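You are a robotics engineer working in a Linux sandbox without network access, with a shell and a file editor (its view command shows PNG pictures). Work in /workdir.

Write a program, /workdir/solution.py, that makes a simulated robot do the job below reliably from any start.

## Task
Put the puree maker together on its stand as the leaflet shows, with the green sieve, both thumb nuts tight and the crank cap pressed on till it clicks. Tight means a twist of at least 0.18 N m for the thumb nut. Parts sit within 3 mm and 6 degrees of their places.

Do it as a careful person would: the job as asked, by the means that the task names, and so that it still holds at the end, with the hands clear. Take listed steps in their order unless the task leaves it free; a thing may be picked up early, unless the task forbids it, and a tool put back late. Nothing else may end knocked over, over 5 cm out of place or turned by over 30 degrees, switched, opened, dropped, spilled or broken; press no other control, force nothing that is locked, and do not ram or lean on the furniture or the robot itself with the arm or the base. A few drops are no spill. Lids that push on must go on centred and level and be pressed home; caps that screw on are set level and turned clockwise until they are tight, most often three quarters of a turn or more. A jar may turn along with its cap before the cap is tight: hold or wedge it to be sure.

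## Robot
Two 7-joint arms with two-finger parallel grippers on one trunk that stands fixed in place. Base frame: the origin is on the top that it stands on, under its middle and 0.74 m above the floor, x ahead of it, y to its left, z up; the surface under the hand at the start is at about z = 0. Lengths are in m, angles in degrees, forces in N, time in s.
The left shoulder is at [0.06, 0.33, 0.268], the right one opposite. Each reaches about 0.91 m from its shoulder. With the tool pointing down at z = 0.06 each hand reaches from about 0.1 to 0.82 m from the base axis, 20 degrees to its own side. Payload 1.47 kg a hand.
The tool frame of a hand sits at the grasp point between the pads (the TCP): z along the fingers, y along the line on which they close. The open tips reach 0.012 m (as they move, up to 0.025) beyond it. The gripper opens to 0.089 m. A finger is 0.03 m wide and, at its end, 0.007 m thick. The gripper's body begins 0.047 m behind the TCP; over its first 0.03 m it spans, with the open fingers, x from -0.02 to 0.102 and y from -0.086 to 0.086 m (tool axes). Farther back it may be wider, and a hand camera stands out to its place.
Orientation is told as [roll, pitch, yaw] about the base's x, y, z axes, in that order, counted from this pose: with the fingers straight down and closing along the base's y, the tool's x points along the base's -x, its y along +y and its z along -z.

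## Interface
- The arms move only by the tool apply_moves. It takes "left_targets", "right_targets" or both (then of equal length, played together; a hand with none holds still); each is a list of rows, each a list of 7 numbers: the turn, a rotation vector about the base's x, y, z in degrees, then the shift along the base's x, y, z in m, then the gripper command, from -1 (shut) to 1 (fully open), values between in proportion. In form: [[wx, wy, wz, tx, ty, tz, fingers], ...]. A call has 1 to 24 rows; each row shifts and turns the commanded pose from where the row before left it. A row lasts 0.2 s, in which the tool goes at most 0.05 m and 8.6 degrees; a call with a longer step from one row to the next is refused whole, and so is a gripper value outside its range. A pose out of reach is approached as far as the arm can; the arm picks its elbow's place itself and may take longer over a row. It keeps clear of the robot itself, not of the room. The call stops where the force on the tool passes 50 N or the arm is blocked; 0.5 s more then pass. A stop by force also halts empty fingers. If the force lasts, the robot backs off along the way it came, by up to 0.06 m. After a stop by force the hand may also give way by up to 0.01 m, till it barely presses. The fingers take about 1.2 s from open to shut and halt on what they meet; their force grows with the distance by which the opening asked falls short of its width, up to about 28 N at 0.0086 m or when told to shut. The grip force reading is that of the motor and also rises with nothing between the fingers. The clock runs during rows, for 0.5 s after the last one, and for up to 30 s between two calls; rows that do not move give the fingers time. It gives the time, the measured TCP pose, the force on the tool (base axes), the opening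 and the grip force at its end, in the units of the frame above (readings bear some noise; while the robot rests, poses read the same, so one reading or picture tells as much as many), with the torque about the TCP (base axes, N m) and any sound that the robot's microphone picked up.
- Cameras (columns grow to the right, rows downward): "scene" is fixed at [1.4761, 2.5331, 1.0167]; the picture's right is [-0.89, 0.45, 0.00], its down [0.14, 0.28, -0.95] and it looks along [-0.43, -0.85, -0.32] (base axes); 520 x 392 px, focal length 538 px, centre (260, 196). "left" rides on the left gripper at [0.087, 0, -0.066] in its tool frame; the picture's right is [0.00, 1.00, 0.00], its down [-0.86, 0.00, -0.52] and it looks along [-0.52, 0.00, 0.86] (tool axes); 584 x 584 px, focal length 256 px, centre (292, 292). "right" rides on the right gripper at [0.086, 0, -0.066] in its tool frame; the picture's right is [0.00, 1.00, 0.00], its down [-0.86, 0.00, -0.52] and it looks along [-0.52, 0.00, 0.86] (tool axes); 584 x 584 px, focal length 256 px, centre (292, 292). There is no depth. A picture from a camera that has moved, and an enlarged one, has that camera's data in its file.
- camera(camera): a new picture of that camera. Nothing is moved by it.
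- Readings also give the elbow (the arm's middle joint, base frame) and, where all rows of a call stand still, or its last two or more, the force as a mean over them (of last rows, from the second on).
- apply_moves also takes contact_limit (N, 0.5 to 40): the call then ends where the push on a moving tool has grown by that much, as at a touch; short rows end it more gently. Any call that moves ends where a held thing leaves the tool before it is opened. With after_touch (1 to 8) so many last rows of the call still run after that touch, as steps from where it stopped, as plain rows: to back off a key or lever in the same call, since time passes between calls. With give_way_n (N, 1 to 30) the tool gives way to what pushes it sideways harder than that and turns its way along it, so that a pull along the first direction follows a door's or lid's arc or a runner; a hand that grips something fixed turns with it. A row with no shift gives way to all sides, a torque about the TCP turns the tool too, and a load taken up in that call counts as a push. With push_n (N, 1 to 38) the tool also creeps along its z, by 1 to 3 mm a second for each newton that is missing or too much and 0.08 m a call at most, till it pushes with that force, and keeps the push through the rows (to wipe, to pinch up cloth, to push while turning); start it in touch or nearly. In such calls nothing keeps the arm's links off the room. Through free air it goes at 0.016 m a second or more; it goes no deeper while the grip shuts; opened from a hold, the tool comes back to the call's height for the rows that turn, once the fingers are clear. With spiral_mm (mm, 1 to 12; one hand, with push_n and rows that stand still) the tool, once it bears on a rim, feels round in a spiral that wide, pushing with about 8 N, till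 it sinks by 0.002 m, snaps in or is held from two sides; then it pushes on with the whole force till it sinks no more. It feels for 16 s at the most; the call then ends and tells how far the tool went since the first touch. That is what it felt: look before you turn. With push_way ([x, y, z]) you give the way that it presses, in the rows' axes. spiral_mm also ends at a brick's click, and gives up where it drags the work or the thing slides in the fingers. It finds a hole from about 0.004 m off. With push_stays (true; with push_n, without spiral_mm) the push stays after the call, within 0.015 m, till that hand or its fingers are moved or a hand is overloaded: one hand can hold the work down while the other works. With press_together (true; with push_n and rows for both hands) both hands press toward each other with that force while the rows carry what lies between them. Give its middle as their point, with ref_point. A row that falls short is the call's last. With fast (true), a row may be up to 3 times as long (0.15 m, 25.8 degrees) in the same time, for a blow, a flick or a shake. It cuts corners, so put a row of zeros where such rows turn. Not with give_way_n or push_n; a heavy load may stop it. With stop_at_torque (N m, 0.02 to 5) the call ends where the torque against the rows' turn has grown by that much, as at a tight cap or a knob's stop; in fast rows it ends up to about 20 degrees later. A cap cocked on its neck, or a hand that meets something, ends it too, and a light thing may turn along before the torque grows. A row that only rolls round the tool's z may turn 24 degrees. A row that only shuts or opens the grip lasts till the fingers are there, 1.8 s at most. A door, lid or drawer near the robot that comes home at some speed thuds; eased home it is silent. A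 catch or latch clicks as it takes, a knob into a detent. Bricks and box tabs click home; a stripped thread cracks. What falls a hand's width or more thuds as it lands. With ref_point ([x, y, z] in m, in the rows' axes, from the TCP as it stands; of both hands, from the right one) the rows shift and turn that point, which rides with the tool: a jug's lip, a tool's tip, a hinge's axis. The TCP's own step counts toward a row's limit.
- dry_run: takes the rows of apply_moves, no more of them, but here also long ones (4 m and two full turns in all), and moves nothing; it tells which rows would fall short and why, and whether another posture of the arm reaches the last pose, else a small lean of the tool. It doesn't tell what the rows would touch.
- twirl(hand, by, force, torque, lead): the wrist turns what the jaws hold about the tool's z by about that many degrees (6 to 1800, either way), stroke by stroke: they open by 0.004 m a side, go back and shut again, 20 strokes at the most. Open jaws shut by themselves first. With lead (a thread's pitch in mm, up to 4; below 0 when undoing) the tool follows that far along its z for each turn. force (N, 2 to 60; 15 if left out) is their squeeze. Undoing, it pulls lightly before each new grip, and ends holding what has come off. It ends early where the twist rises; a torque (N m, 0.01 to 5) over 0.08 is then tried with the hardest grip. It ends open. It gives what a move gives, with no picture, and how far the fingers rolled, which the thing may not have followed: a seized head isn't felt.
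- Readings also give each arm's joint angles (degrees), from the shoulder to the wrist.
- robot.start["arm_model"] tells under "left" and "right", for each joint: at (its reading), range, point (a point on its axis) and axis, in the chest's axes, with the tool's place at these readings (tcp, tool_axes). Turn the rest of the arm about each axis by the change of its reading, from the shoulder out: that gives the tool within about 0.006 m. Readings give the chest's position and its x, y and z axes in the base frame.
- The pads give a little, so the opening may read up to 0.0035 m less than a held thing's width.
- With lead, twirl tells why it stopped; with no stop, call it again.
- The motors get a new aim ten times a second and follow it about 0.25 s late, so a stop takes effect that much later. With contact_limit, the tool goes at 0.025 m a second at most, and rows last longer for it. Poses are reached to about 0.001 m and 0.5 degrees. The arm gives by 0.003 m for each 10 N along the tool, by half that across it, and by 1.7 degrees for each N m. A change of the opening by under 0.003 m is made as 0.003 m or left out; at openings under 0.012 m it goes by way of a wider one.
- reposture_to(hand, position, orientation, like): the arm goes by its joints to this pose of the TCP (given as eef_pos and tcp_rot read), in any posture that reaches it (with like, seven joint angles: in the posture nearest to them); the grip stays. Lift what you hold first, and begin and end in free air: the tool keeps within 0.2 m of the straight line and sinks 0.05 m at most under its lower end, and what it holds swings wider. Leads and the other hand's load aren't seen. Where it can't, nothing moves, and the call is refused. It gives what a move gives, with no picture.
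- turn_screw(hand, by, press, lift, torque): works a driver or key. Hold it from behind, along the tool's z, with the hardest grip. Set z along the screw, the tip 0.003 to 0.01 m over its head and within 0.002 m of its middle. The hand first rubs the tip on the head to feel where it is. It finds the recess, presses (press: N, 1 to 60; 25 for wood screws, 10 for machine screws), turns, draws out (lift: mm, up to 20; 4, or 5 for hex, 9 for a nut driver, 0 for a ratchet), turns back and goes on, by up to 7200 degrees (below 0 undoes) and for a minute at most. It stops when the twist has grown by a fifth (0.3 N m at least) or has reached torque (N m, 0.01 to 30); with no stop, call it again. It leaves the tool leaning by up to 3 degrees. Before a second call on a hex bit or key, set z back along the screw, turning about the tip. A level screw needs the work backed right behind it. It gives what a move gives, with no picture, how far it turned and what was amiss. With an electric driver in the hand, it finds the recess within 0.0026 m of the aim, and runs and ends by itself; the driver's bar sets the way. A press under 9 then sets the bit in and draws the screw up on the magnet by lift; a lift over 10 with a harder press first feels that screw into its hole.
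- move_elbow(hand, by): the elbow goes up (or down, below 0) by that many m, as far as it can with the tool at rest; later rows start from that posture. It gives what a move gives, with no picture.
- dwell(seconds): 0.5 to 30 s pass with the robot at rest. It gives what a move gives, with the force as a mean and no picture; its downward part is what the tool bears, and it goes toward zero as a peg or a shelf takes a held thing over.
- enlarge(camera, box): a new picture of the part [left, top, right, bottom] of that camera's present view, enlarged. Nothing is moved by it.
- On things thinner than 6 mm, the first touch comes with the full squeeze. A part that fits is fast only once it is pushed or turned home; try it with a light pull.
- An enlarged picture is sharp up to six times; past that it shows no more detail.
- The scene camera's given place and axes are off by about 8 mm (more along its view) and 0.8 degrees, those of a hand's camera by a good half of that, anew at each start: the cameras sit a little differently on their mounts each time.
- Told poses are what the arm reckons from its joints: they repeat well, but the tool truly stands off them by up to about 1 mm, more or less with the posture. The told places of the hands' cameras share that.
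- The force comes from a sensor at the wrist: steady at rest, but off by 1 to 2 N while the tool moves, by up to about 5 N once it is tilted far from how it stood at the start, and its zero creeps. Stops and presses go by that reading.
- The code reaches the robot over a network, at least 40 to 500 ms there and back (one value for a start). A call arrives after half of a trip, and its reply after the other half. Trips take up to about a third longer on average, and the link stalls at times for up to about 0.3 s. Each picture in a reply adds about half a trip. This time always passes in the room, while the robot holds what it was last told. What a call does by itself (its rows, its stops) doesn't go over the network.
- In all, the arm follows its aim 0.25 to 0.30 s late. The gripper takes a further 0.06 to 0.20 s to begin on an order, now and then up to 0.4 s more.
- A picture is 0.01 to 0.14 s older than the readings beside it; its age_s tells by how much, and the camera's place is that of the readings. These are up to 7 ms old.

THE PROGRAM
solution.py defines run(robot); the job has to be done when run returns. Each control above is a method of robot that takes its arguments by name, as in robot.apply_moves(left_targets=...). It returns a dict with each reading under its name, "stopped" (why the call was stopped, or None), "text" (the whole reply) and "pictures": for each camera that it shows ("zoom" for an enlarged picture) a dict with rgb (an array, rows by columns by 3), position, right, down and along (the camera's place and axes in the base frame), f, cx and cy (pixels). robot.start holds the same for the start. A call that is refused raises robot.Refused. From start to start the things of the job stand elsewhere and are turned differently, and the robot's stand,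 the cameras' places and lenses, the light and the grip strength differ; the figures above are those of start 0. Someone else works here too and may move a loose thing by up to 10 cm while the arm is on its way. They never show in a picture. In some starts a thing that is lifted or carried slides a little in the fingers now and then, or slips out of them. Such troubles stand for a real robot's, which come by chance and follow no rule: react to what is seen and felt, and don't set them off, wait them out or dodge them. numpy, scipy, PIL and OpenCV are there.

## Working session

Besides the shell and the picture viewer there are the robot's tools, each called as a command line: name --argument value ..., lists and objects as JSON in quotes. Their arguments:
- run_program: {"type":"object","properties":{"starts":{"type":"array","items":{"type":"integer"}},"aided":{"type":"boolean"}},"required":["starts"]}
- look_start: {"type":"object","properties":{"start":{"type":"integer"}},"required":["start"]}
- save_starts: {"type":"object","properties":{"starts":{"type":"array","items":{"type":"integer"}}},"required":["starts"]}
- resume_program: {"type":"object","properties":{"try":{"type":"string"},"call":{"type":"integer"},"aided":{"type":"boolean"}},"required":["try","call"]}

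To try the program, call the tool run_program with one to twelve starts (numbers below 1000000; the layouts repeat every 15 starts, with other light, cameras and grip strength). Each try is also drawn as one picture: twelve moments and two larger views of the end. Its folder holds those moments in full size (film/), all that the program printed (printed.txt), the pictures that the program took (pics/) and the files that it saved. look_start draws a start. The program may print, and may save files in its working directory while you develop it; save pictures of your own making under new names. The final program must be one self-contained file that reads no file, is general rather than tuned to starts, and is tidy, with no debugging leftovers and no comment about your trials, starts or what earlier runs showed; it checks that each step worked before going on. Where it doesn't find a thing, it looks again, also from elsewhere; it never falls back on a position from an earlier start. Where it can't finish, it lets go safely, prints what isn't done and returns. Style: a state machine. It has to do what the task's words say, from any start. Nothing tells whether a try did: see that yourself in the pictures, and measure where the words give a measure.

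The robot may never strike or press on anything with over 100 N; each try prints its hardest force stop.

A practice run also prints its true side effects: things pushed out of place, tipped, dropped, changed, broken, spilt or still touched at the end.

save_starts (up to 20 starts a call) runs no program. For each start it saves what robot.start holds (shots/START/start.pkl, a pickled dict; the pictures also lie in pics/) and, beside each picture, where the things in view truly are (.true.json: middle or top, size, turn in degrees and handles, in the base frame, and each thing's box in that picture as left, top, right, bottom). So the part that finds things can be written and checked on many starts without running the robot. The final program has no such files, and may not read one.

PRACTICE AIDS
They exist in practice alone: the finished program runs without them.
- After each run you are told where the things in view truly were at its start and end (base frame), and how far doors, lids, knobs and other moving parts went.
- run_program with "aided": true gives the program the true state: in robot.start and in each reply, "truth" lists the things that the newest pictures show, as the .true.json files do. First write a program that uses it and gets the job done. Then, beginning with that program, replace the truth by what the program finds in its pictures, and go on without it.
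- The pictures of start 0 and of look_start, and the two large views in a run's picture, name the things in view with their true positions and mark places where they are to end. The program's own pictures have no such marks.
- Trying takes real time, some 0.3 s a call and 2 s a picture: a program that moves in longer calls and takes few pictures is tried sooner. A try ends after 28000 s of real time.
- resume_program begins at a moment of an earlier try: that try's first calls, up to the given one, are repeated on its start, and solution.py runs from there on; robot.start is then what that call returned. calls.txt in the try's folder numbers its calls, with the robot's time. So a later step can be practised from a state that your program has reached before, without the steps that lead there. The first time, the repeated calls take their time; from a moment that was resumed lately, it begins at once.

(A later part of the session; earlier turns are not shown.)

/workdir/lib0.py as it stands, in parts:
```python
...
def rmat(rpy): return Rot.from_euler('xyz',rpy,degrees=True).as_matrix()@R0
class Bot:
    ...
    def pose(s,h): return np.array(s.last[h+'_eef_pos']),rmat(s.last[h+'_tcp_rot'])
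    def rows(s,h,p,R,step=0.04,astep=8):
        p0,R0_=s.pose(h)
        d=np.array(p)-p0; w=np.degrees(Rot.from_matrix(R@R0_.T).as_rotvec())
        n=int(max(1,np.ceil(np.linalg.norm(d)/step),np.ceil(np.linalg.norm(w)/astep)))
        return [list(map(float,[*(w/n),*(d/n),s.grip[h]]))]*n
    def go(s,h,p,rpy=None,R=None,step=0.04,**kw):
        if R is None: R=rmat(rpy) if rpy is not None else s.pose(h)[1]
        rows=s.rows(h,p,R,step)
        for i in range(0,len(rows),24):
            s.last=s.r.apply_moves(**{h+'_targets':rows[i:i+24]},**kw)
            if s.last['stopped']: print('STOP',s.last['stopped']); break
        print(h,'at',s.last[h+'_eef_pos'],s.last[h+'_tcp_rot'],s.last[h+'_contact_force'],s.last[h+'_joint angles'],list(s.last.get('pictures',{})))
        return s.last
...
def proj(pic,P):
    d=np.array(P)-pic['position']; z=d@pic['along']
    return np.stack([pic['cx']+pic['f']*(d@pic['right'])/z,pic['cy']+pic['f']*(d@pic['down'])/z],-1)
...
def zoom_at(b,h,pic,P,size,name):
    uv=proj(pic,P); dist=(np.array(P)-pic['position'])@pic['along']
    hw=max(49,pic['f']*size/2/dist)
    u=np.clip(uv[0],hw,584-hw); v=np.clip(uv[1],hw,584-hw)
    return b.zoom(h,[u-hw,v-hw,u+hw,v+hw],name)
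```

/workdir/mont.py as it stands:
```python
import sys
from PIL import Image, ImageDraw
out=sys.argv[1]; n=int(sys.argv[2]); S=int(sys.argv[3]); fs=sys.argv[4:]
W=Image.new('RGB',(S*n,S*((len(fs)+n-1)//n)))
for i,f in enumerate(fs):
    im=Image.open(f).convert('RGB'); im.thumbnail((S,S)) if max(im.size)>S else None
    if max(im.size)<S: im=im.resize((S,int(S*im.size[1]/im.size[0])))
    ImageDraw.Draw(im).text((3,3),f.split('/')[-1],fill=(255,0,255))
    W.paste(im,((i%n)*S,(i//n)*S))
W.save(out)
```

View /workdir/tmp/a.png

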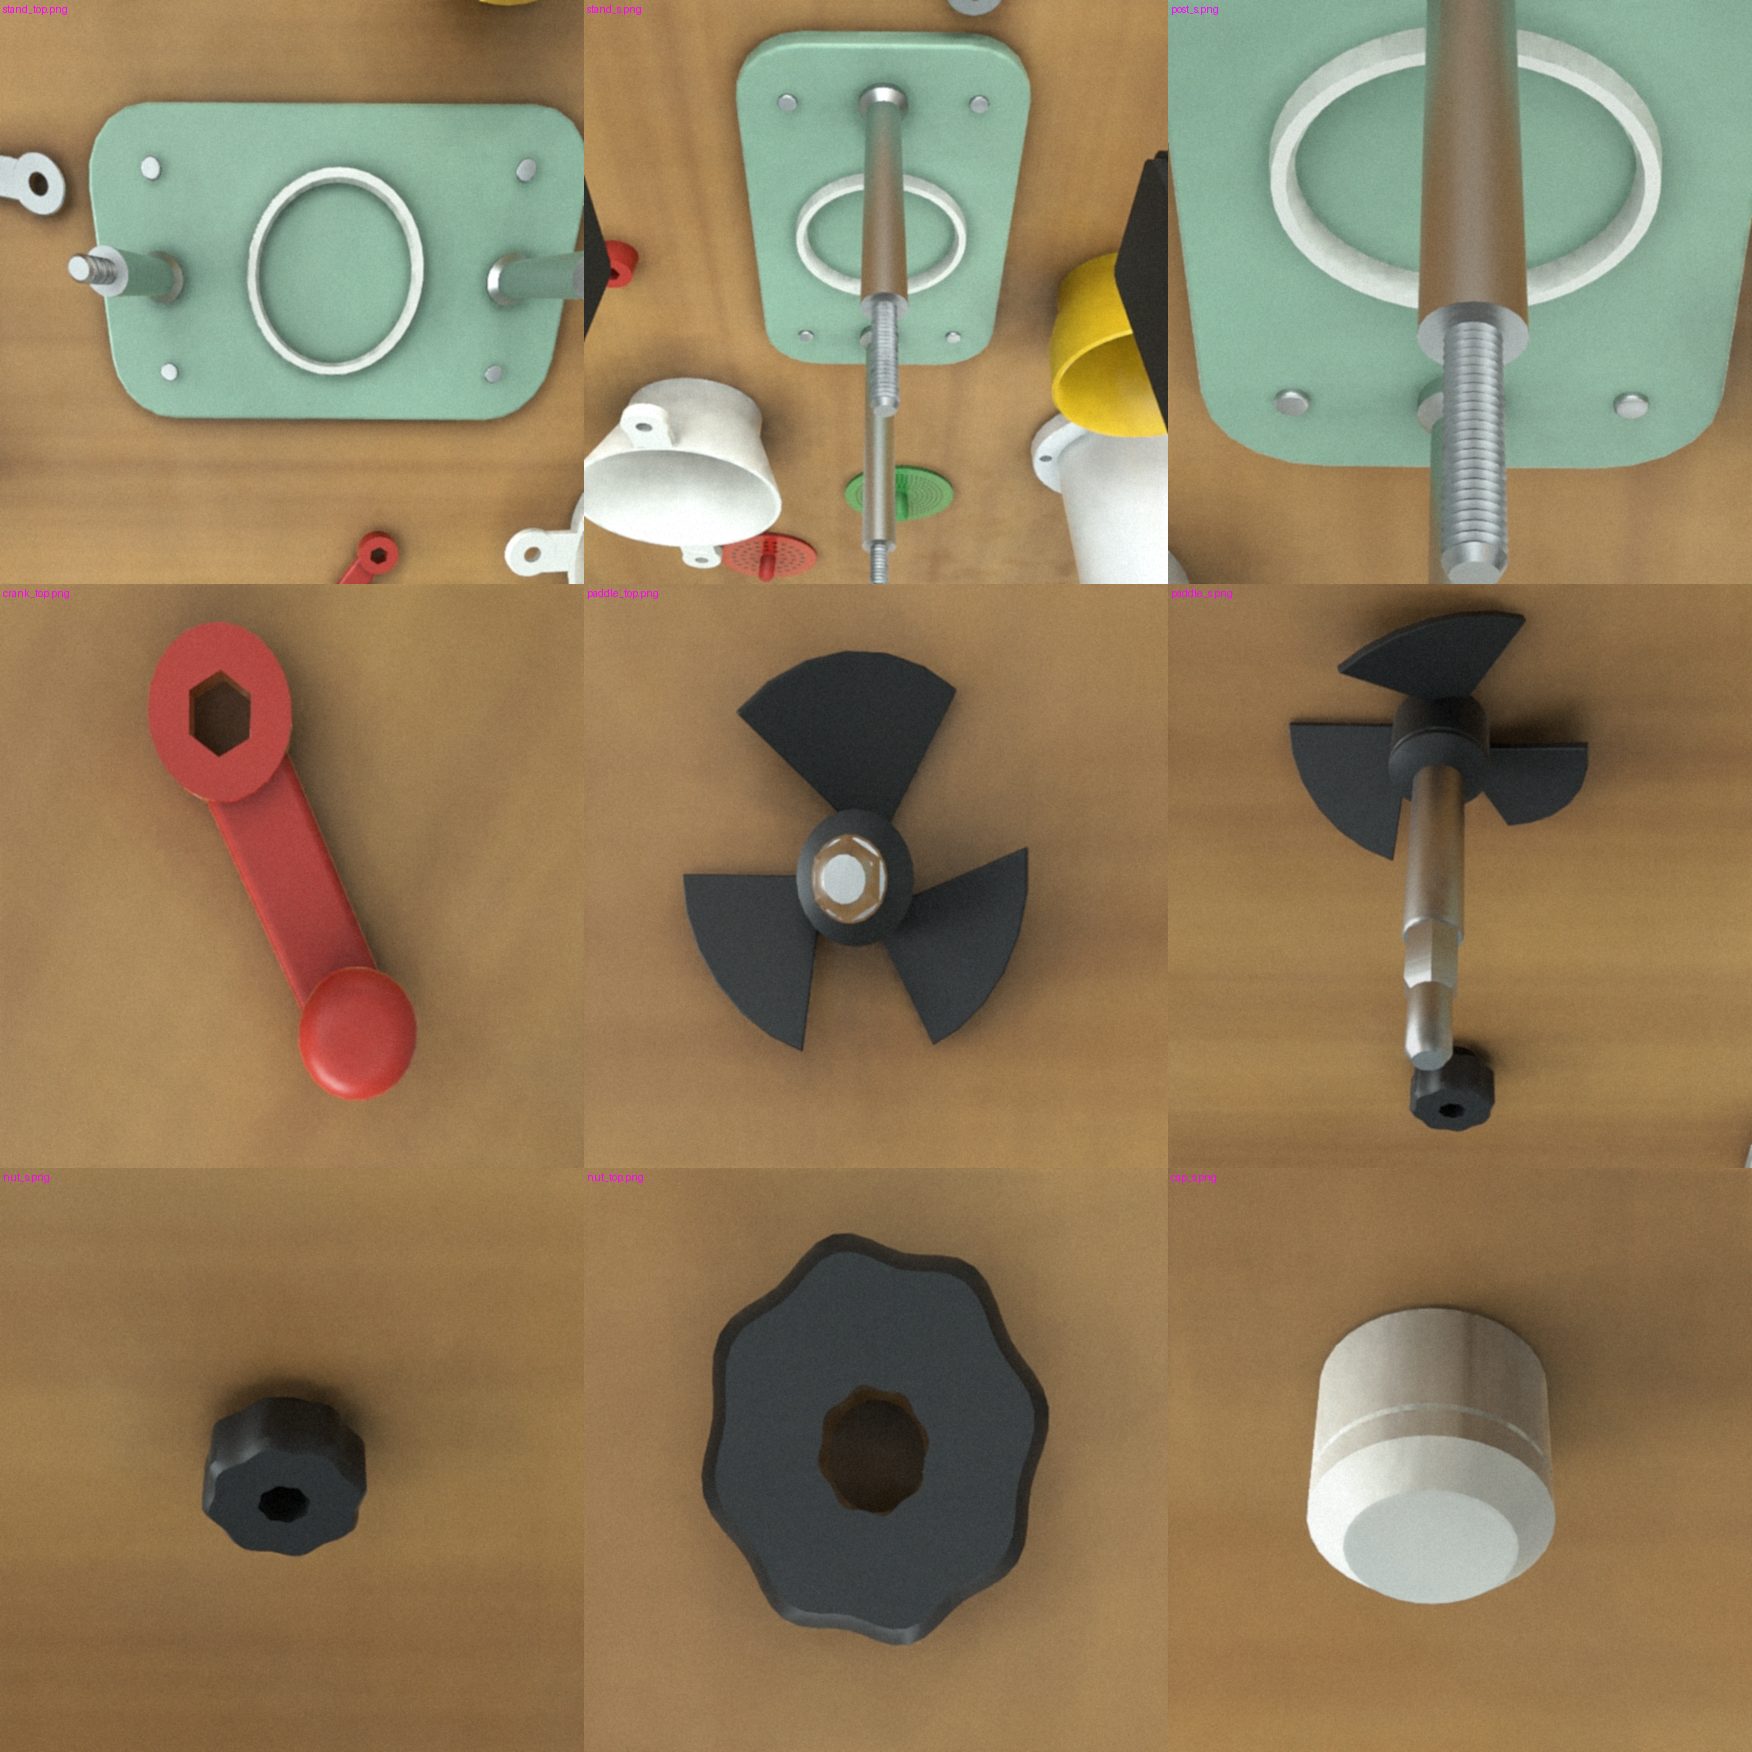

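View /workdir/tmp/b.png

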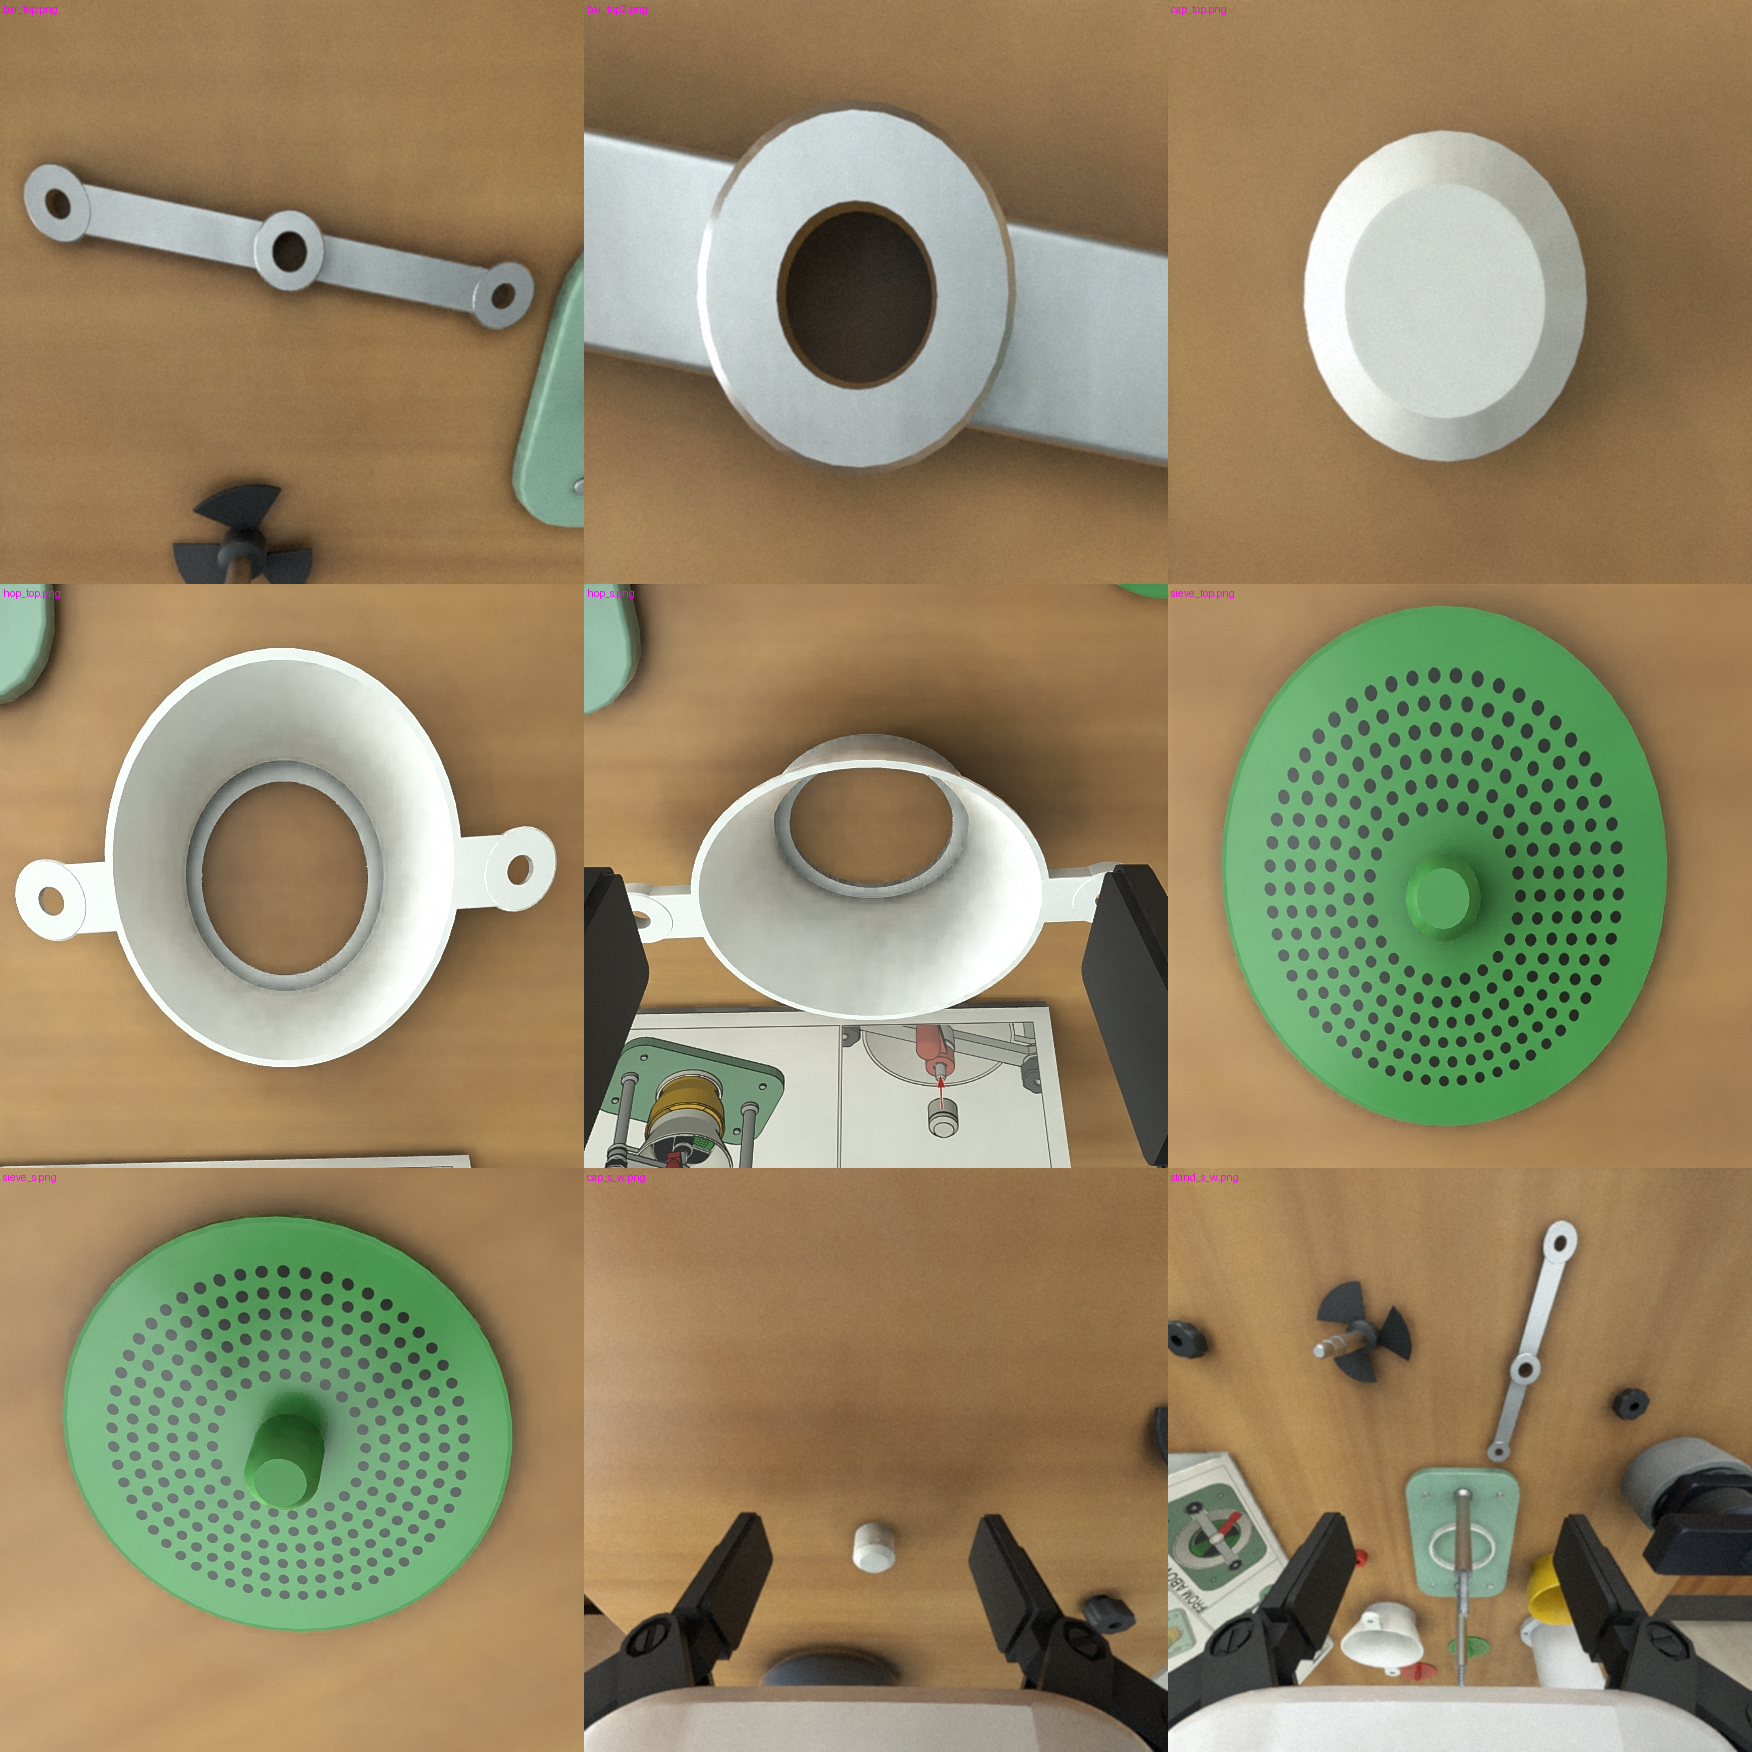

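```bash
cd /workdir; cat lib0.py > solution.py; cat >> solution.py <<'E'
def run(robot):
    b=Bot(robot)
    def dry(h,wps):
        p,R=b.pose(h); rows=[]
        for q,yaw in wps:
            rows.append([0,0,yaw,*map(float,np.array(q)-p),1]); p=np.array(q)
        t=time.time()
        try:
            r=robot.dry_run(**{h+'_targets':rows}); print('DRY',h,wps,'\n',{k:v for k,v in r.items() if k!='pictures'})
        except robot.Refused as e: print('REFUSED',e)
    dry('left',[([0.213,0.404,0.2],0),([0.213,0.404,0.02],0)])
    dry('left',[([0.35,0.404,0.2],170),([0.213,0.404,0.2],0),([0.213,0.404,0.02],0)])
    dry('left',[([0.35,0.404,0.2],170),([0.18,0.33,0.2],0),([0.18,0.33,0.02],0)])
    dry('right',[([0.1,0.0,0.2],-90),([0.02,0.0,0.1],0),([0.2,0.4,0.1],0)])
    def look(h,name,P,size,yaw=0,z=0.17,back=0.0,pitch=0):
        R=Rot.from_euler('z',yaw,degrees=True).as_matrix()@rmat([0,pitch,0]); c=np.array([np.cos(np.radians(yaw)),np.sin(np.radians(yaw)),0])
        cam=np.array([P[0],P[1],z])-back*c
        p=cam-R@np.array([0.087,0,-0.066])
        b.go(h,p,R=R); b.go(h,p,R=R)
        pic=b.cam(h,name+'_w'); zoom_at(b,h,pic,P,size,name)
        return pic
    b.go('left',[0.35,0.5,0.33],[0,0,0])
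    S=[0.224,0.107,0.03]
    look('right','st0',S,0.3,z=0.36,back=0.05)
    look('right','st1',S,0.3,z=0.33,back=0.1,yaw=-70)
    look('right','st2',S,0.3,z=0.30,back=0.1,yaw=-140)
    look('right','st3',S,0.3,z=0.30,back=0.1,yaw=-200)
    look('right','st4',S,0.3,z=0.30,back=0.2,yaw=-260)
    pic=look('right','st5',[0.224,0.107,0.06],0.24,z=0.15,back=0.28,yaw=-230)
    zoom_at(b,'right',pic,[0.224,0.022,0.11],0.05,'st5p')
    zoom_at(b,'right',pic,[0.093,0.167,0.026],0.12,'bowl_s')
    b.go('right',[0.36,-0.2,0.22],[0,0,-230])
    look('right','pad_s2',[0.312,-0.139,0.05],0.11,z=0.11,back=0.2,yaw=-250)
    b.go('right',[0.36,-0.2,0.22],[0,0,-250])
    look('right','bar_s2',[0.179,-0.118,0.008],0.22,z=0.1,back=0.2,yaw=-215)
    b.go('right',[0.3,-0.2,0.25],[0,0,-215])
    look('right','crank_s2',[0.396,0.124,0.02],0.09,z=0.11,back=0.19,yaw=-270)
    b.go('right',[0.36,-0.1,0.25],[0,0,-270])
    b.go('right',[0.36,-0.3,0.3],[0,0,-180])
    b.go('left',[0.35,0.45,0.3],[0,0,100])
    look('left','lst0',S,0.3,z=0.36,back=0.05,yaw=170)
    look('left','bowl_top',[0.093,0.167,0.026],0.13,z=0.3,back=0.07,yaw=180)
    look('left','lst1',S,0.3,z=0.33,back=0.15,yaw=240)
    b.go('left',[0.35,0.5,0.25],[0,0,260])
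    look('left','hop_s2',[0.353,0.301,0.03],0.14,z=0.115,back=0.26,yaw=260)
    look('left','sieve_s2',[0.213,0.404,0.01],0.1,z=0.115,back=0.22,yaw=215)
E
```

```text
(no output)
```

run_program --starts '[13]'

```text
start 13: the program ran to its end; ended at 85 s after 70 calls; force stops 0; side effects: none; picture: runs/004_start13/film.png
truly, at the start (base frame, m): puree bowl middle [0.093, 0.167, 0.026], turned 174.0 degrees; puree hopper middle [0.353, 0.301, 0.025], turned -87.0 degrees; fine sieve middle [0.213, 0.404, 0.009], turned 91.0 degrees; puree paddle middle [0.312, -0.139, 0.044], turned 149.0 degrees; bridge bar middle [0.179, -0.118, 0.008], turned 80.0 degrees; puree crank middle [0.396, 0.124, 0.02], turned -33.0 degrees; thumb nut middle [0.077, -0.087, 0.009], turned -70.0 degrees; thumb nut middle [0.46, -0.139, 0.009], turned -78.0 degrees; crank cap middle [0.394, -0.303, 0.01], turned 91.0 degrees; leaflet middle [0.572, 0.185, 0.133], turned -89.0 degrees; coarse sieve middle [0.32, 0.515, 0.009], turned -90.0 degrees
truly, at the end (base frame, m): puree bowl middle [0.093, 0.167, 0.026], turned 174.0 degrees; puree hopper middle [0.353, 0.301, 0.025], turned -87.0 degrees; fine sieve middle [0.213, 0.404, 0.009], turned 91.0 degrees; puree paddle middle [0.284, -0.116, 0.044], turned 135.0 degrees; bridge bar middle [0.179, -0.118, 0.008], turned 80.0 degrees; puree crank middle [0.396, 0.124, 0.02], turned -33.0 degrees; thumb nut middle [0.077, -0.087, 0.009], turned -70.0 degrees; thumb nut middle [0.46, -0.139, 0.009], turned -78.0 degrees; crank cap middle [0.394, -0.303, 0.01], turned 91.0 degrees; coarse sieve middle [0.32, 0.515, 0.009], turned -90.0 degrees; stoneware crock middle [0.6, -0.345, 0.043], turned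 -90.0 degrees; leaflet middle [0.572, 0.185, 0.133], turned -89.0 degrees
 162.4, -9.4, 26.3, 93.1] []
right at [0.3498, -0.2454, 0.0434] [0.0, 0.1, 110.0] [0.1, -0.2, 0.2] [40.5, -9.5, -26.4, 162.9, -9.8, 26.0, 93.3] []
right at [0.36, -0.1992, 0.2197] [-0.1, 0.1, 110.0] [-0.1, 0.1, -0.2] [43.6, -29.2, -17.8, 144.3, -9.7, 63.9, 102.2] []
right at [0.2723, -0.1842, 0.0341] [0.1, 0.0, 145.2] [0.2, 0.5, 0.3] [52.3, -15.8, -22.1, 171.3, -14.7, 24.1, 79.3] []
right at [0.2713, -0.1824, 0.034] [-0.1, 0.0, 145.0] [0.0, 0.0, 0.1] [52.5, -15.8, -21.8, 171.4, -14.5, 23.9, 79.6] []
right at [0.2997, -0.2, 0.2503] [-0.2, -0.2, 144.9] [0.1, -0.2, 0.0] [50.5, -43.6, -17.6, 148.0, -12.2, 74.4, 75.9] []
right at [0.3963, 0.0207, 0.0438] [0.1, 0.1, 89.7] [-0.1, -0.1, 0.3] [56.2, 20.3, -10.1, 124.6, 6.1, 35.6, 132.1] []
right at [0.3959, 0.0219, 0.0442] [0.1, 0.0, 90.1] [-0.2, -0.1, 0.1] [56.3, 20.2, -10.0, 124.7, 6.0, 35.6, 131.8] []
right at [0.36, -0.1003, 0.2499] [-0.2, -0.3, 90.3] [-0.1, -0.3, 0.4] [51.3, -19.3, -12.5, 132.4, -4.4, 66.2, 131.0] []
right at [0.36, -0.2998, 0.3003] [-0.1, 0.0, -180.0] [0.0, -0.2, 0.2] [59.9, -47.9, -37.2, 134.7, -26.6, 87.0, 34.4] []
left at [0.35, 0.4499, 0.3013] [0.3, 0.0, 99.9] [0.7, 0.0, -0.1] [34.6, -46.2, -39.7, 132.5, -27.4, 86.9, -73.7] []
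left at [0.1873, 0.1144, 0.2935] [-0.4, 0.1, 170.2] [0.7, 0.3, -0.2] [23.4, -51.8, 23.9, 142.8, 18.3, 86.8, 27.9] []
left at [0.1875, 0.1135, 0.295] [0.2, 0.3, 170.1] [0.9, 0.3, -0.3] [23.5, -52.0, 23.6, 142.8, 18.5, 86.6, 27.7] []
left at [0.0765, 0.167, 0.2334] [0.2, -0.2, 179.7] [0.8, 0.4, 0.1] [40.9, -79.5, 24.9, 160.7, 24.9, 97.0, 48.8] []
left at [0.0763, 0.1671, 0.2344] [0.0, 0.1, -179.8] [0.3, 0.3, -0.3] [40.8, -79.6, 25.2, 160.4, 24.8, 97.2, 49.2] []
left at [0.2556, 0.1612, 0.2646] [-0.5, -0.3, -120.1] [0.4, 0.0, 0.0] [3.2, -50.9, 26.9, 146.4, 20.9, 82.3, 77.7] []
left at [0.255, 0.1614, 0.2633] [-0.1, 0.2, -120.3] [0.4, 0.2, 0.3] [3.4, -51.5, 27.1, 146.9, 20.9, 81.9, 77.7] []
left at [0.3505, 0.4995, 0.2503] [0.2, 0.2, -99.7] [1.0, 0.2, -0.2] [-22.0, -27.5, -7.1, 139.2, -3.5, 67.9, 53.3] []
left at [0.3827, 0.4713, 0.0485] [-0.2, -0.1, -100.1] [0.6, 0.4, -0.1] [-18.8, -0.8, -4.9, 152.9, -0.2, 28.1, 56.4] []
left at [0.3827, 0.4723, 0.0494] [0.3, 0.1, -100.1] [0.9, 0.2, -0.1] [-18.9, -1.2, -5.0, 153.3, -0.1, 27.6, 56.2] []
left at [0.3221, 0.4797, 0.0479] [0.1, -0.3, -145.0] [0.4, 0.5, -0.4] [-19.3, -9.7, -11.4, 162.7, -3.9, 27.1, 7.9] []
left at [0.3221, 0.4804, 0.0495] [0.1, -0.3, -144.9] [0.5, 0.4, -0.3] [-19.4, -10.0, -11.4, 162.6, -4.0, 27.5, 8.1] []
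```

```bash
cd /workdir; head -c 5000 runs/004*/printed.txt
```

```text
DRY left [([0.213, 0.404, 0.2], 0), ([0.213, 0.404, 0.02], 0)] 
 {'stopped': None, 'text': 'left hand would fall short: row 2 (row 2: joint 2, 4 at its end (1 is at the shoulder); short by 0.024 m and 0.0 degrees; another posture of the arm reaches the last pose)', 'left hand would fall short': 'row 2 (row 2: joint 2, 4 at its end (1 is at the shoulder); short by 0.024 m and 0.0 degrees; another posture of the arm reaches the last pose)'}
DRY left [([0.35, 0.404, 0.2], 170), ([0.213, 0.404, 0.2], 0), ([0.213, 0.404, 0.02], 0)] 
 {'stopped': None, 'text': 'left hand would fall short: row 3 (row 3: joint 2, 4 at its end (1 is at the shoulder); short by 0.023 m and 0.0 degrees; another posture of the arm reaches the last pose)', 'left hand would fall short': 'row 3 (row 3: joint 2, 4 at its end (1 is at the shoulder); short by 0.023 m and 0.0 degrees; another posture of the arm reaches the last pose)'}
DRY left [([0.35, 0.404, 0.2], 170), ([0.18, 0.33, 0.2], 0), ([0.18, 0.33, 0.02], 0)] 
 {'stopped': None, 'text': "left hand would fall short: row 2, 3 (row 2: the arm would meet the robot's body; short by 0.012 m and 0.0 degrees; no clear posture reaches the last pose from here; it does with the tool turned by [-9.0, 12.0, 0.0] degrees about the base axes)", 'left hand would fall short': "row 2, 3 (row 2: the arm would meet the robot's body; short by 0.012 m and 0.0 degrees; no clear posture reaches the last pose from here; it does with the tool turned by [-9.0, 12.0, 0.0] degrees about the base axes)"}
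DRY right [([0.1, 0.0, 0.2], -90), ([0.02, 0.0, 0.1], 0), ([0.2, 0.4, 0.1], 0)] 
 {'stopped': None, 'text': "right hand would fall short: row 2, 3 (row 2: the arm would meet the robot's body; short by 0.083 m and 0.0 degrees; no clear posture reaches the last pose from here)", 'right hand would fall short': "row 2, 3 (row 2: the arm would meet the robot's body; short by 0.083 m and 0.0 degrees; no clear posture reaches the last pose from here)"}
left at [0.3491, 0.4999, 0.3293] [-0.2, -0.1, 0.0] [0.2, 0.0, -0.4] [57.9, -64.5, -48.0, 122.1, -44.2, 106.2, -163.1] []
right at [0.2604, 0.1073, 0.2944] [-0.1, 0.0, 0.0] [0.0, -0.1, 0.1] [65.4, 0.5, -0.1, 105.4, 0.0, 74.2, -114.7] []
right at [0.2617, 0.1074, 0.2944] [0.1, 0.1, 0.1] [-0.1, -0.1, -0.1] [65.3, 0.4, -0.1, 105.5, 0.1, 74.0, -114.9] []
right at [0.2193, 0.1183, 0.263] [-0.2, -0.2, -70.1] [0.0, 0.0, 0.2] [66.2, 0.2, 4.2, 110.9, 0.1, 69.2, -39.5] []
right at [0.2203, 0.1197, 0.2648] [-0.2, -0.1, -70.0] [-0.1, 0.0, 0.0] [66.2, 0.4, 4.2, 110.4, 0.1, 69.4, -39.6] []
right at [0.2338, 0.1148, 0.2336] [0.4, 0.2, -140.2] [-0.1, 0.1, -0.1] [64.0, 1.3, 4.9, 114.5, -0.6, 64.1, 29.3] []
right at [0.2343, 0.1155, 0.2341] [0.0, 0.1, -140.0] [0.4, -0.1, -0.1] [63.9, 1.4, 4.8, 114.3, -0.2, 64.2, 28.7] []
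right at [0.2355, 0.1025, 0.2345] [0.0, 0.1, 160.2] [-0.1, 0.0, 0.0] [62.3, -0.7, 5.6, 116.7, -0.1, 64.0, 87.8] []
right at [0.2354, 0.1028, 0.2331] [0.1, 0.1, 159.8] [-0.1, 0.0, 0.0] [62.4, -0.6, 5.6, 116.7, -0.1, 63.9, 88.2] []
right at [0.2443, -0.0045, 0.2346] [-0.4, -0.4, 100.3] [0.0, 0.0, -0.1] [60.6, -19.0, -0.1, 135.2, -0.1, 63.3, 140.3] []
right at [0.2431, -0.0047, 0.2333] [0.1, 0.2, 99.9] [0.0, 0.0, -0.1] [60.6, -18.5, 0.1, 134.7, -0.1, 64.0, 140.8] []
right at [0.3487, -0.0402, 0.0841] [0.2, -0.2, 130.1] [-0.1, 0.0, 0.5] [54.9, 2.7, -9.8, 140.4, 1.1, 37.2, 94.1] []
right at [0.3472, -0.0406, 0.0843] [0.1, -0.2, 130.1] [0.0, 0.0, -0.1] [54.9, 2.4, -9.7, 140.8, 1.0, 36.9, 94.3] []
right at [0.3596, -0.2008, 0.22] [-0.2, 0.3, 129.8] [0.0, 0.0, 0.1] [45.4, -29.9, -19.5, 144.6, -11.0, 64.0, 83.3] []
right at [0.3515, -0.2448, 0.0442] [0.2, 0.1, 109.9] [0.0, -0.1, 0.3] [40.8, -9.2, -26.5, 162.4, -9.4, 26.3, 93.1] []
right at [0.3498, -0.2454, 0.0434] [0.0, 0.1, 110.0] [0.1, -0.2, 0.2] [40.5, -9.5, -26.4, 162.9, -9.8, 26.0, 93.3] []
right at [0.36, -0.1992, 0.2197] [-0.1, 0.1, 110.0] [-0.1, 0.1, -0.2] [43.6, -29.2, -17.8, 144.3, -9.7, 63.9, 102.2] []
right at [0.2723, -0.1842, 0.0341] [0.1, 0.0, 145.2] [0.2, 0.5, 0.3] [52.3, -15.8, -22.1, 171.3, -14.7, 24.1, 79.3] []
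right at [0.2713, -0.1824, 0.034] [-0.1, 0.0, 145.0] [0.0, 0.0, 0.1] [52.5, -15.8, -21.8, 171.4, -14.5, 23.9, 79.6] []
right at [0.2997, -0.2, 0.2503] [-0.2, -0.2, 144.9] [0.1, -0.2, 0.0] [50.5, -43.6, -17.6, 148.0, -12.2, 74.4, 75.9] []
right at [0.3963, 0.0207, 0.0438] [0.1, 0.1, 89.7] [-0.1, -0.1, 0.3] [56.2, 20.3, -10.1, 124.6, 6.1, 35.6, 132.1] []
right at [0.3959, 0.0219, 0.0442] [0.1, 0.0, 90.1] [-0.2, -0.1, 0.1] [56.3, 20.2, -10.0, 124.7, 6.0, 35.6, 131.8] []
right at [0.36, -0.1003, 0.2499] [-0.2, -0.3, 90.3] [-0.1, -0.3, 0.4] [51.3, -19.3, -12.5, 132.4, -4.4, 66.2, 131.0] []
right at [0.36, -0.2998, 0.3003] [-0.1, 0.0, -180.0] [0.0, -0.2, 0.2] [59.9, -47.9, -37.2, 134.7, -26.6, 87.0, 34.4] []
left at [0.35, 0.4499, 0.3013] [0.3, 0.0, 99.9] [0.7, 0.0, -0.1] [34.6, -46.2, -39.7, 132.5, -27.4, 86.9, -73.7] []
left at [0.1873, 0.1144, 0.2935] [-0.4, 0.1, 170.2] [0.7, 0.3, -0.2] [23.4, -51.8, 23.9, 1
```

```bash
cd /workdir/runs/004_start13; python3 ../../mont.py ../../tmp/a.png 4 480 st5.png st5p.png bowl_s.png pad_s2.png bar_s2.png crank_s2.png bowl_top.png hop_s2.png sieve_s2.png bar_s2_w.png lst0.png st3.png
```

```text
(no output)
```

View /workdir/tmp/a.png

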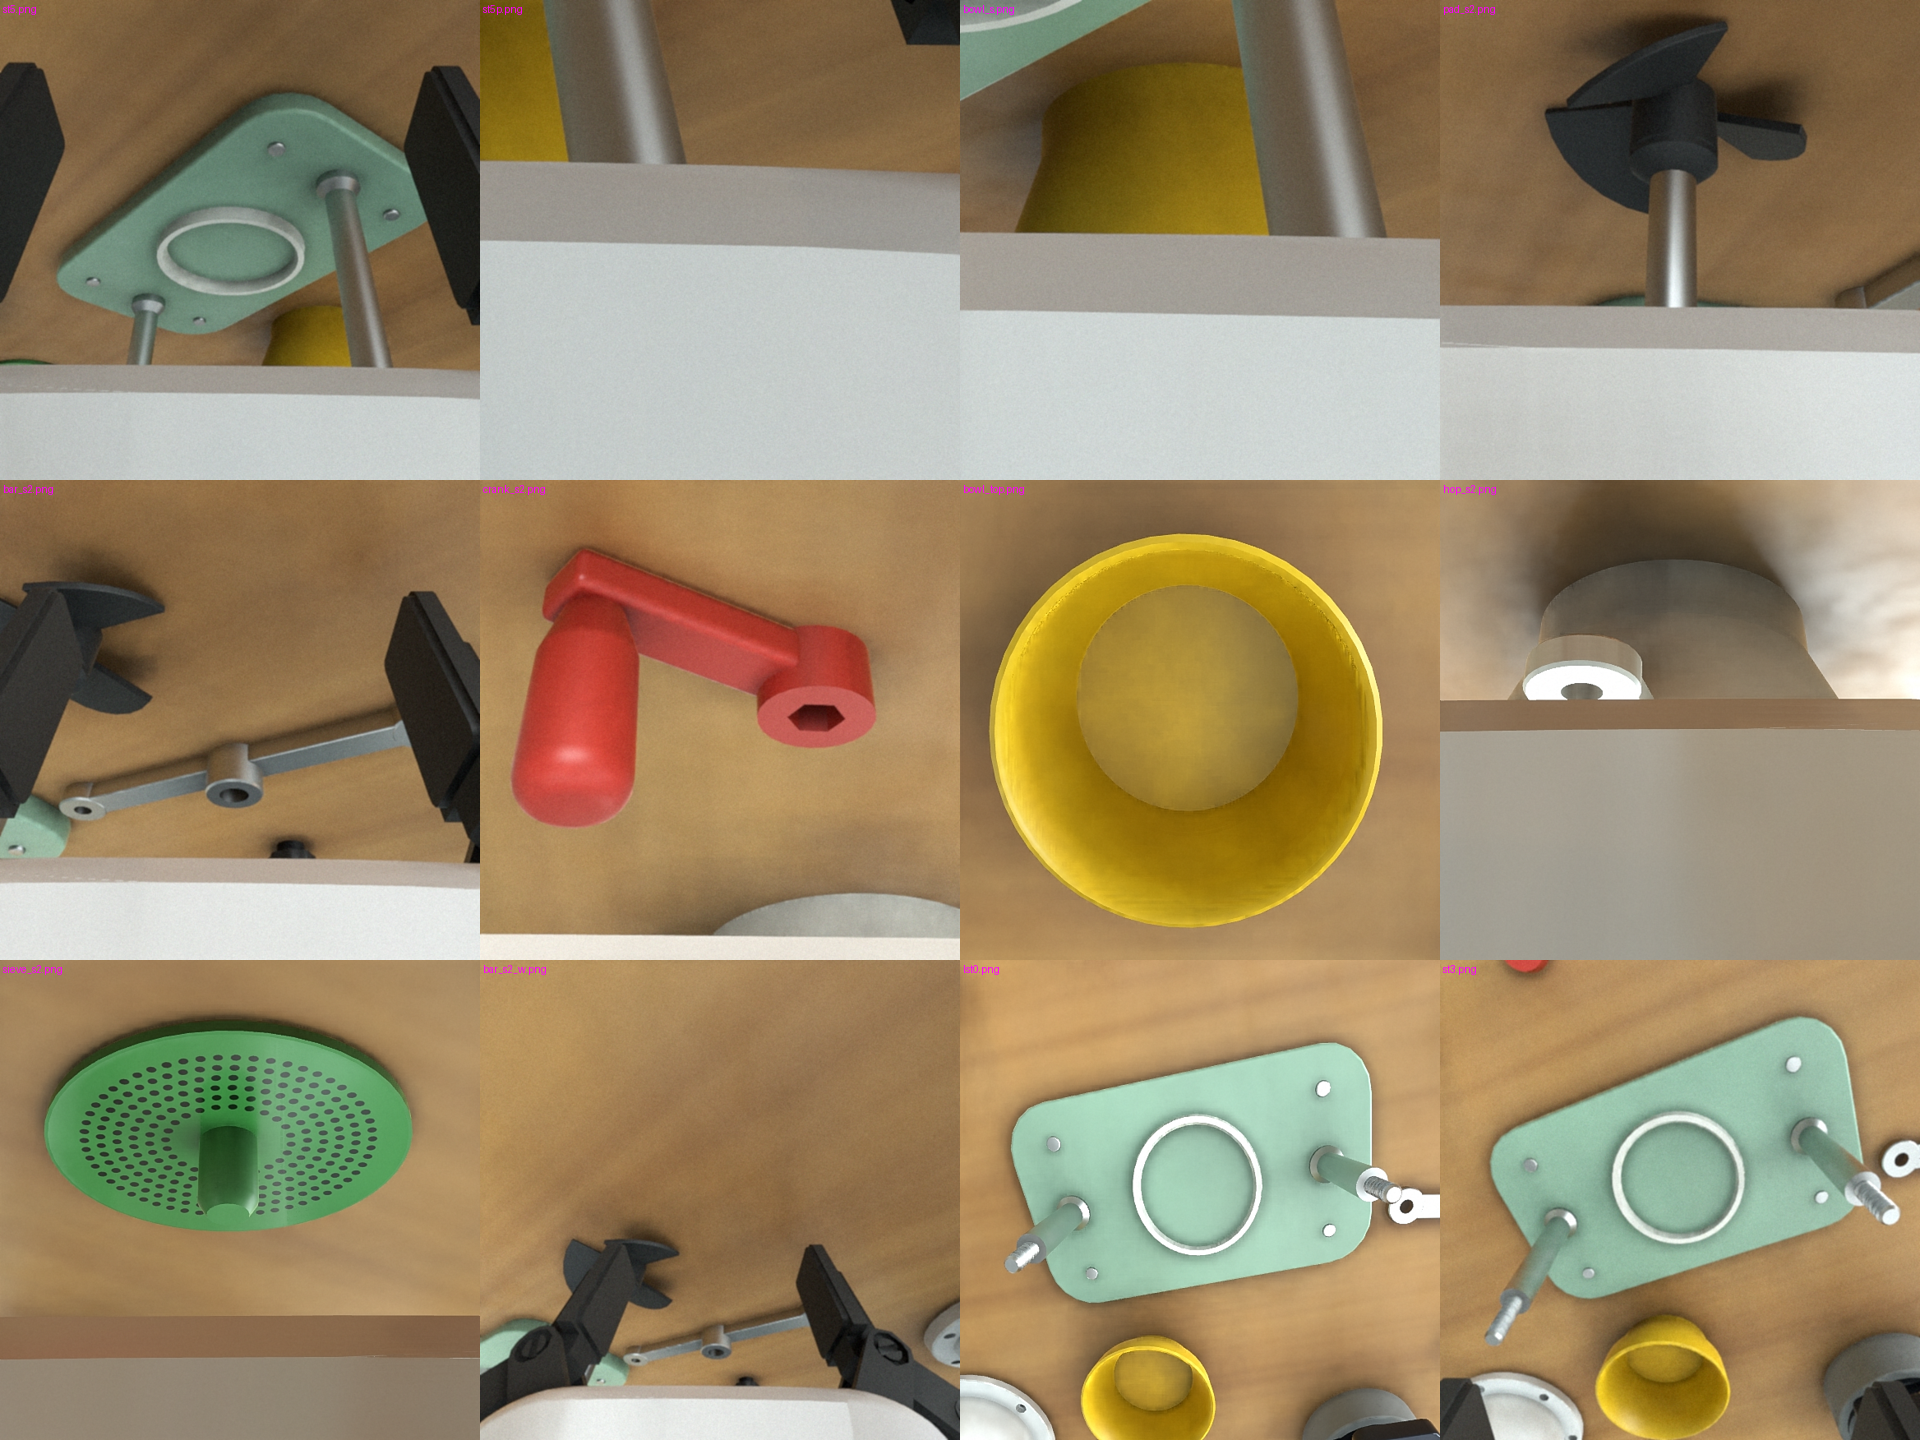

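```bash
cd /workdir; cat > dev.py <<'E'
import numpy as np, pickle, cv2
from scipy.spatial.transform import Rotation as Rot
from scipy.optimize import least_squares
from scipy.ndimage import map_coordinates
np.set_printoptions(precision=4,suppress=True,linewidth=160)
def load(p): return pickle.load(open(p+'.pkl','rb'))[0]
def cam(pic,cal=np.zeros(6)):
    A=np.array([pic['right'],pic['down'],pic['along']],float)
    U,_,V=np.linalg.svd(A); A=U@V
    return np.array(pic['position'])+cal[3:]@A, Rot.from_rotvec(cal[:3]).as_matrix()@A
def proj(pic,P,cal=np.zeros(6)):
    C,A=cam(pic,cal); d=(np.array(P)-C)@A.T
    return np.stack([pic['cx']+pic['f']*d[...,0]/d[...,2]-.5,pic['cy']+pic['f']*d[...,1]/d[...,2]-.5],-1)
def rays(pic,uv,cal=np.zeros(6)):
    C,A=cam(pic,cal); uv=np.atleast_2d(np.array(uv,float))
    return C,np.c_[(uv[:,0]+.5-pic['cx'])/pic['f'],(uv[:,1]+.5-pic['cy'])/pic['f'],np.ones(len(uv))]@A
def back(pic,uv,z,cal=np.zeros(6)):
    C,d=rays(pic,uv,cal); return C+d*((z-C[2])/d[:,2])[:,None]
def tri(obs):
    M=np.zeros((3,3)); b=np.zeros(3)
    for pic,uv,cal in obs:
        C,d=rays(pic,uv,cal); d=d[0]/np.linalg.norm(d[0]); Q=np.eye(3)-np.outer(d,d); M+=Q; b+=Q@C
    return np.linalg.solve(M,b)
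def ortho(pic,origin,ex,ey,rx,ry,res,cal=np.zeros(6),grid=0.005):
    xs=np.arange(rx[0],rx[1],res); ys=np.arange(ry[1],ry[0],-res)
    P=np.array(origin)+xs[None,:,None]*np.array(ex)+ys[:,None,None]*np.array(ey)
    uv=proj(pic,P,cal).astype(np.float32)
    im=cv2.remap(pic['rgb'],uv[...,0],uv[...,1],cv2.INTER_CUBIC)
    if grid:
        ov=im.copy()
        for k in range(int(np.ceil(rx[0]/grid)),int(rx[1]/grid)+1):
            u=int(round((k*grid-rx[0])/res)); cv2.line(ov,(u,0),(u,len(ys)),(0,255,255) if k%2==0 else (0,100,255),1)
            if k%2==0: cv2.putText(im,f'{k*grid*1000:.0f}',(u+2,12),0,0.4,(255,255,0),1);cv2.putText(ov,f'{k*grid*1000:.0f}',(u+2,12),0,0.4,(255,255,0),1)
        for k in range(int(np.ceil(ry[0]/grid)),int(ry[1]/grid)+1):
            v=int(round((ry[1]-k*grid)/res)); cv2.line(ov,(0,v),(len(xs),v),(0,255,255) if k%2==0 else (0,100,255),1)
            if k%2==0: cv2.putText(im,f'{k*grid*1000:.0f}',(2,v-2),0,0.4,(255,255,0),1);cv2.putText(ov,f'{k*grid*1000:.0f}',(2,v-2),0,0.4,(255,255,0),1)
        im=cv2.addWeighted(im,.7,ov,.3,0)
    return im
def hcat(ims):
    H=max(i.shape[0] for i in ims)
    return np.hstack([np.pad(i,((0,H-i.shape[0]),(0,4),(0,0))) for i in ims])
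def vcat(ims):
    W=max(i.shape[1] for i in ims)
    return np.vstack([np.pad(i,((0,4),(0,W-i.shape[1]),(0,0))) for i in ims])
def save(p,im): cv2.imwrite(p,im[...,::-1])
E
python3 - <<'E'
from dev import *
p=load('runs/003_start13/stand_top')
print(back(p,[(336,270),(248,270),(259,270),(424,270),(336,103),(336,418),(100,270),(150,168),(526,170),(169,372),(493,373),(160,277),(510,281)],0.012))
q=load('runs/003_start13/stand_s')
z=np.zeros(6)
print('tip',tri([(p,(79,268),z),(q,(885-584,410),z)]),'sh',tri([(p,(107,271),z),(q,(885-584,304),z)]),'screw',tri([(p,(150,168),z),(q,(979-584,104),z)]))
E
```

```text
[[ 0.2259  0.1057  0.012 ]
 [ 0.2259  0.0627  0.012 ]
 [ 0.2259  0.068   0.012 ]
 [ 0.2258  0.1487  0.012 ]
 [ 0.1646  0.1033  0.012 ]
 [ 0.294   0.1083  0.012 ]
 [ 0.226  -0.0096  0.012 ]
 [ 0.1869  0.0196  0.012 ]
 [ 0.1874  0.1909  0.012 ]
 [ 0.2712  0.0193  0.012 ]
 [ 0.2716  0.1904  0.012 ]
 [ 0.2288  0.0194  0.012 ]
 [ 0.2303  0.1916  0.012 ]]
tip [0.2311 0.0193 0.1436] sh [0.2308 0.0194 0.1116] screw [0.1886 0.0199 0.0134]
```

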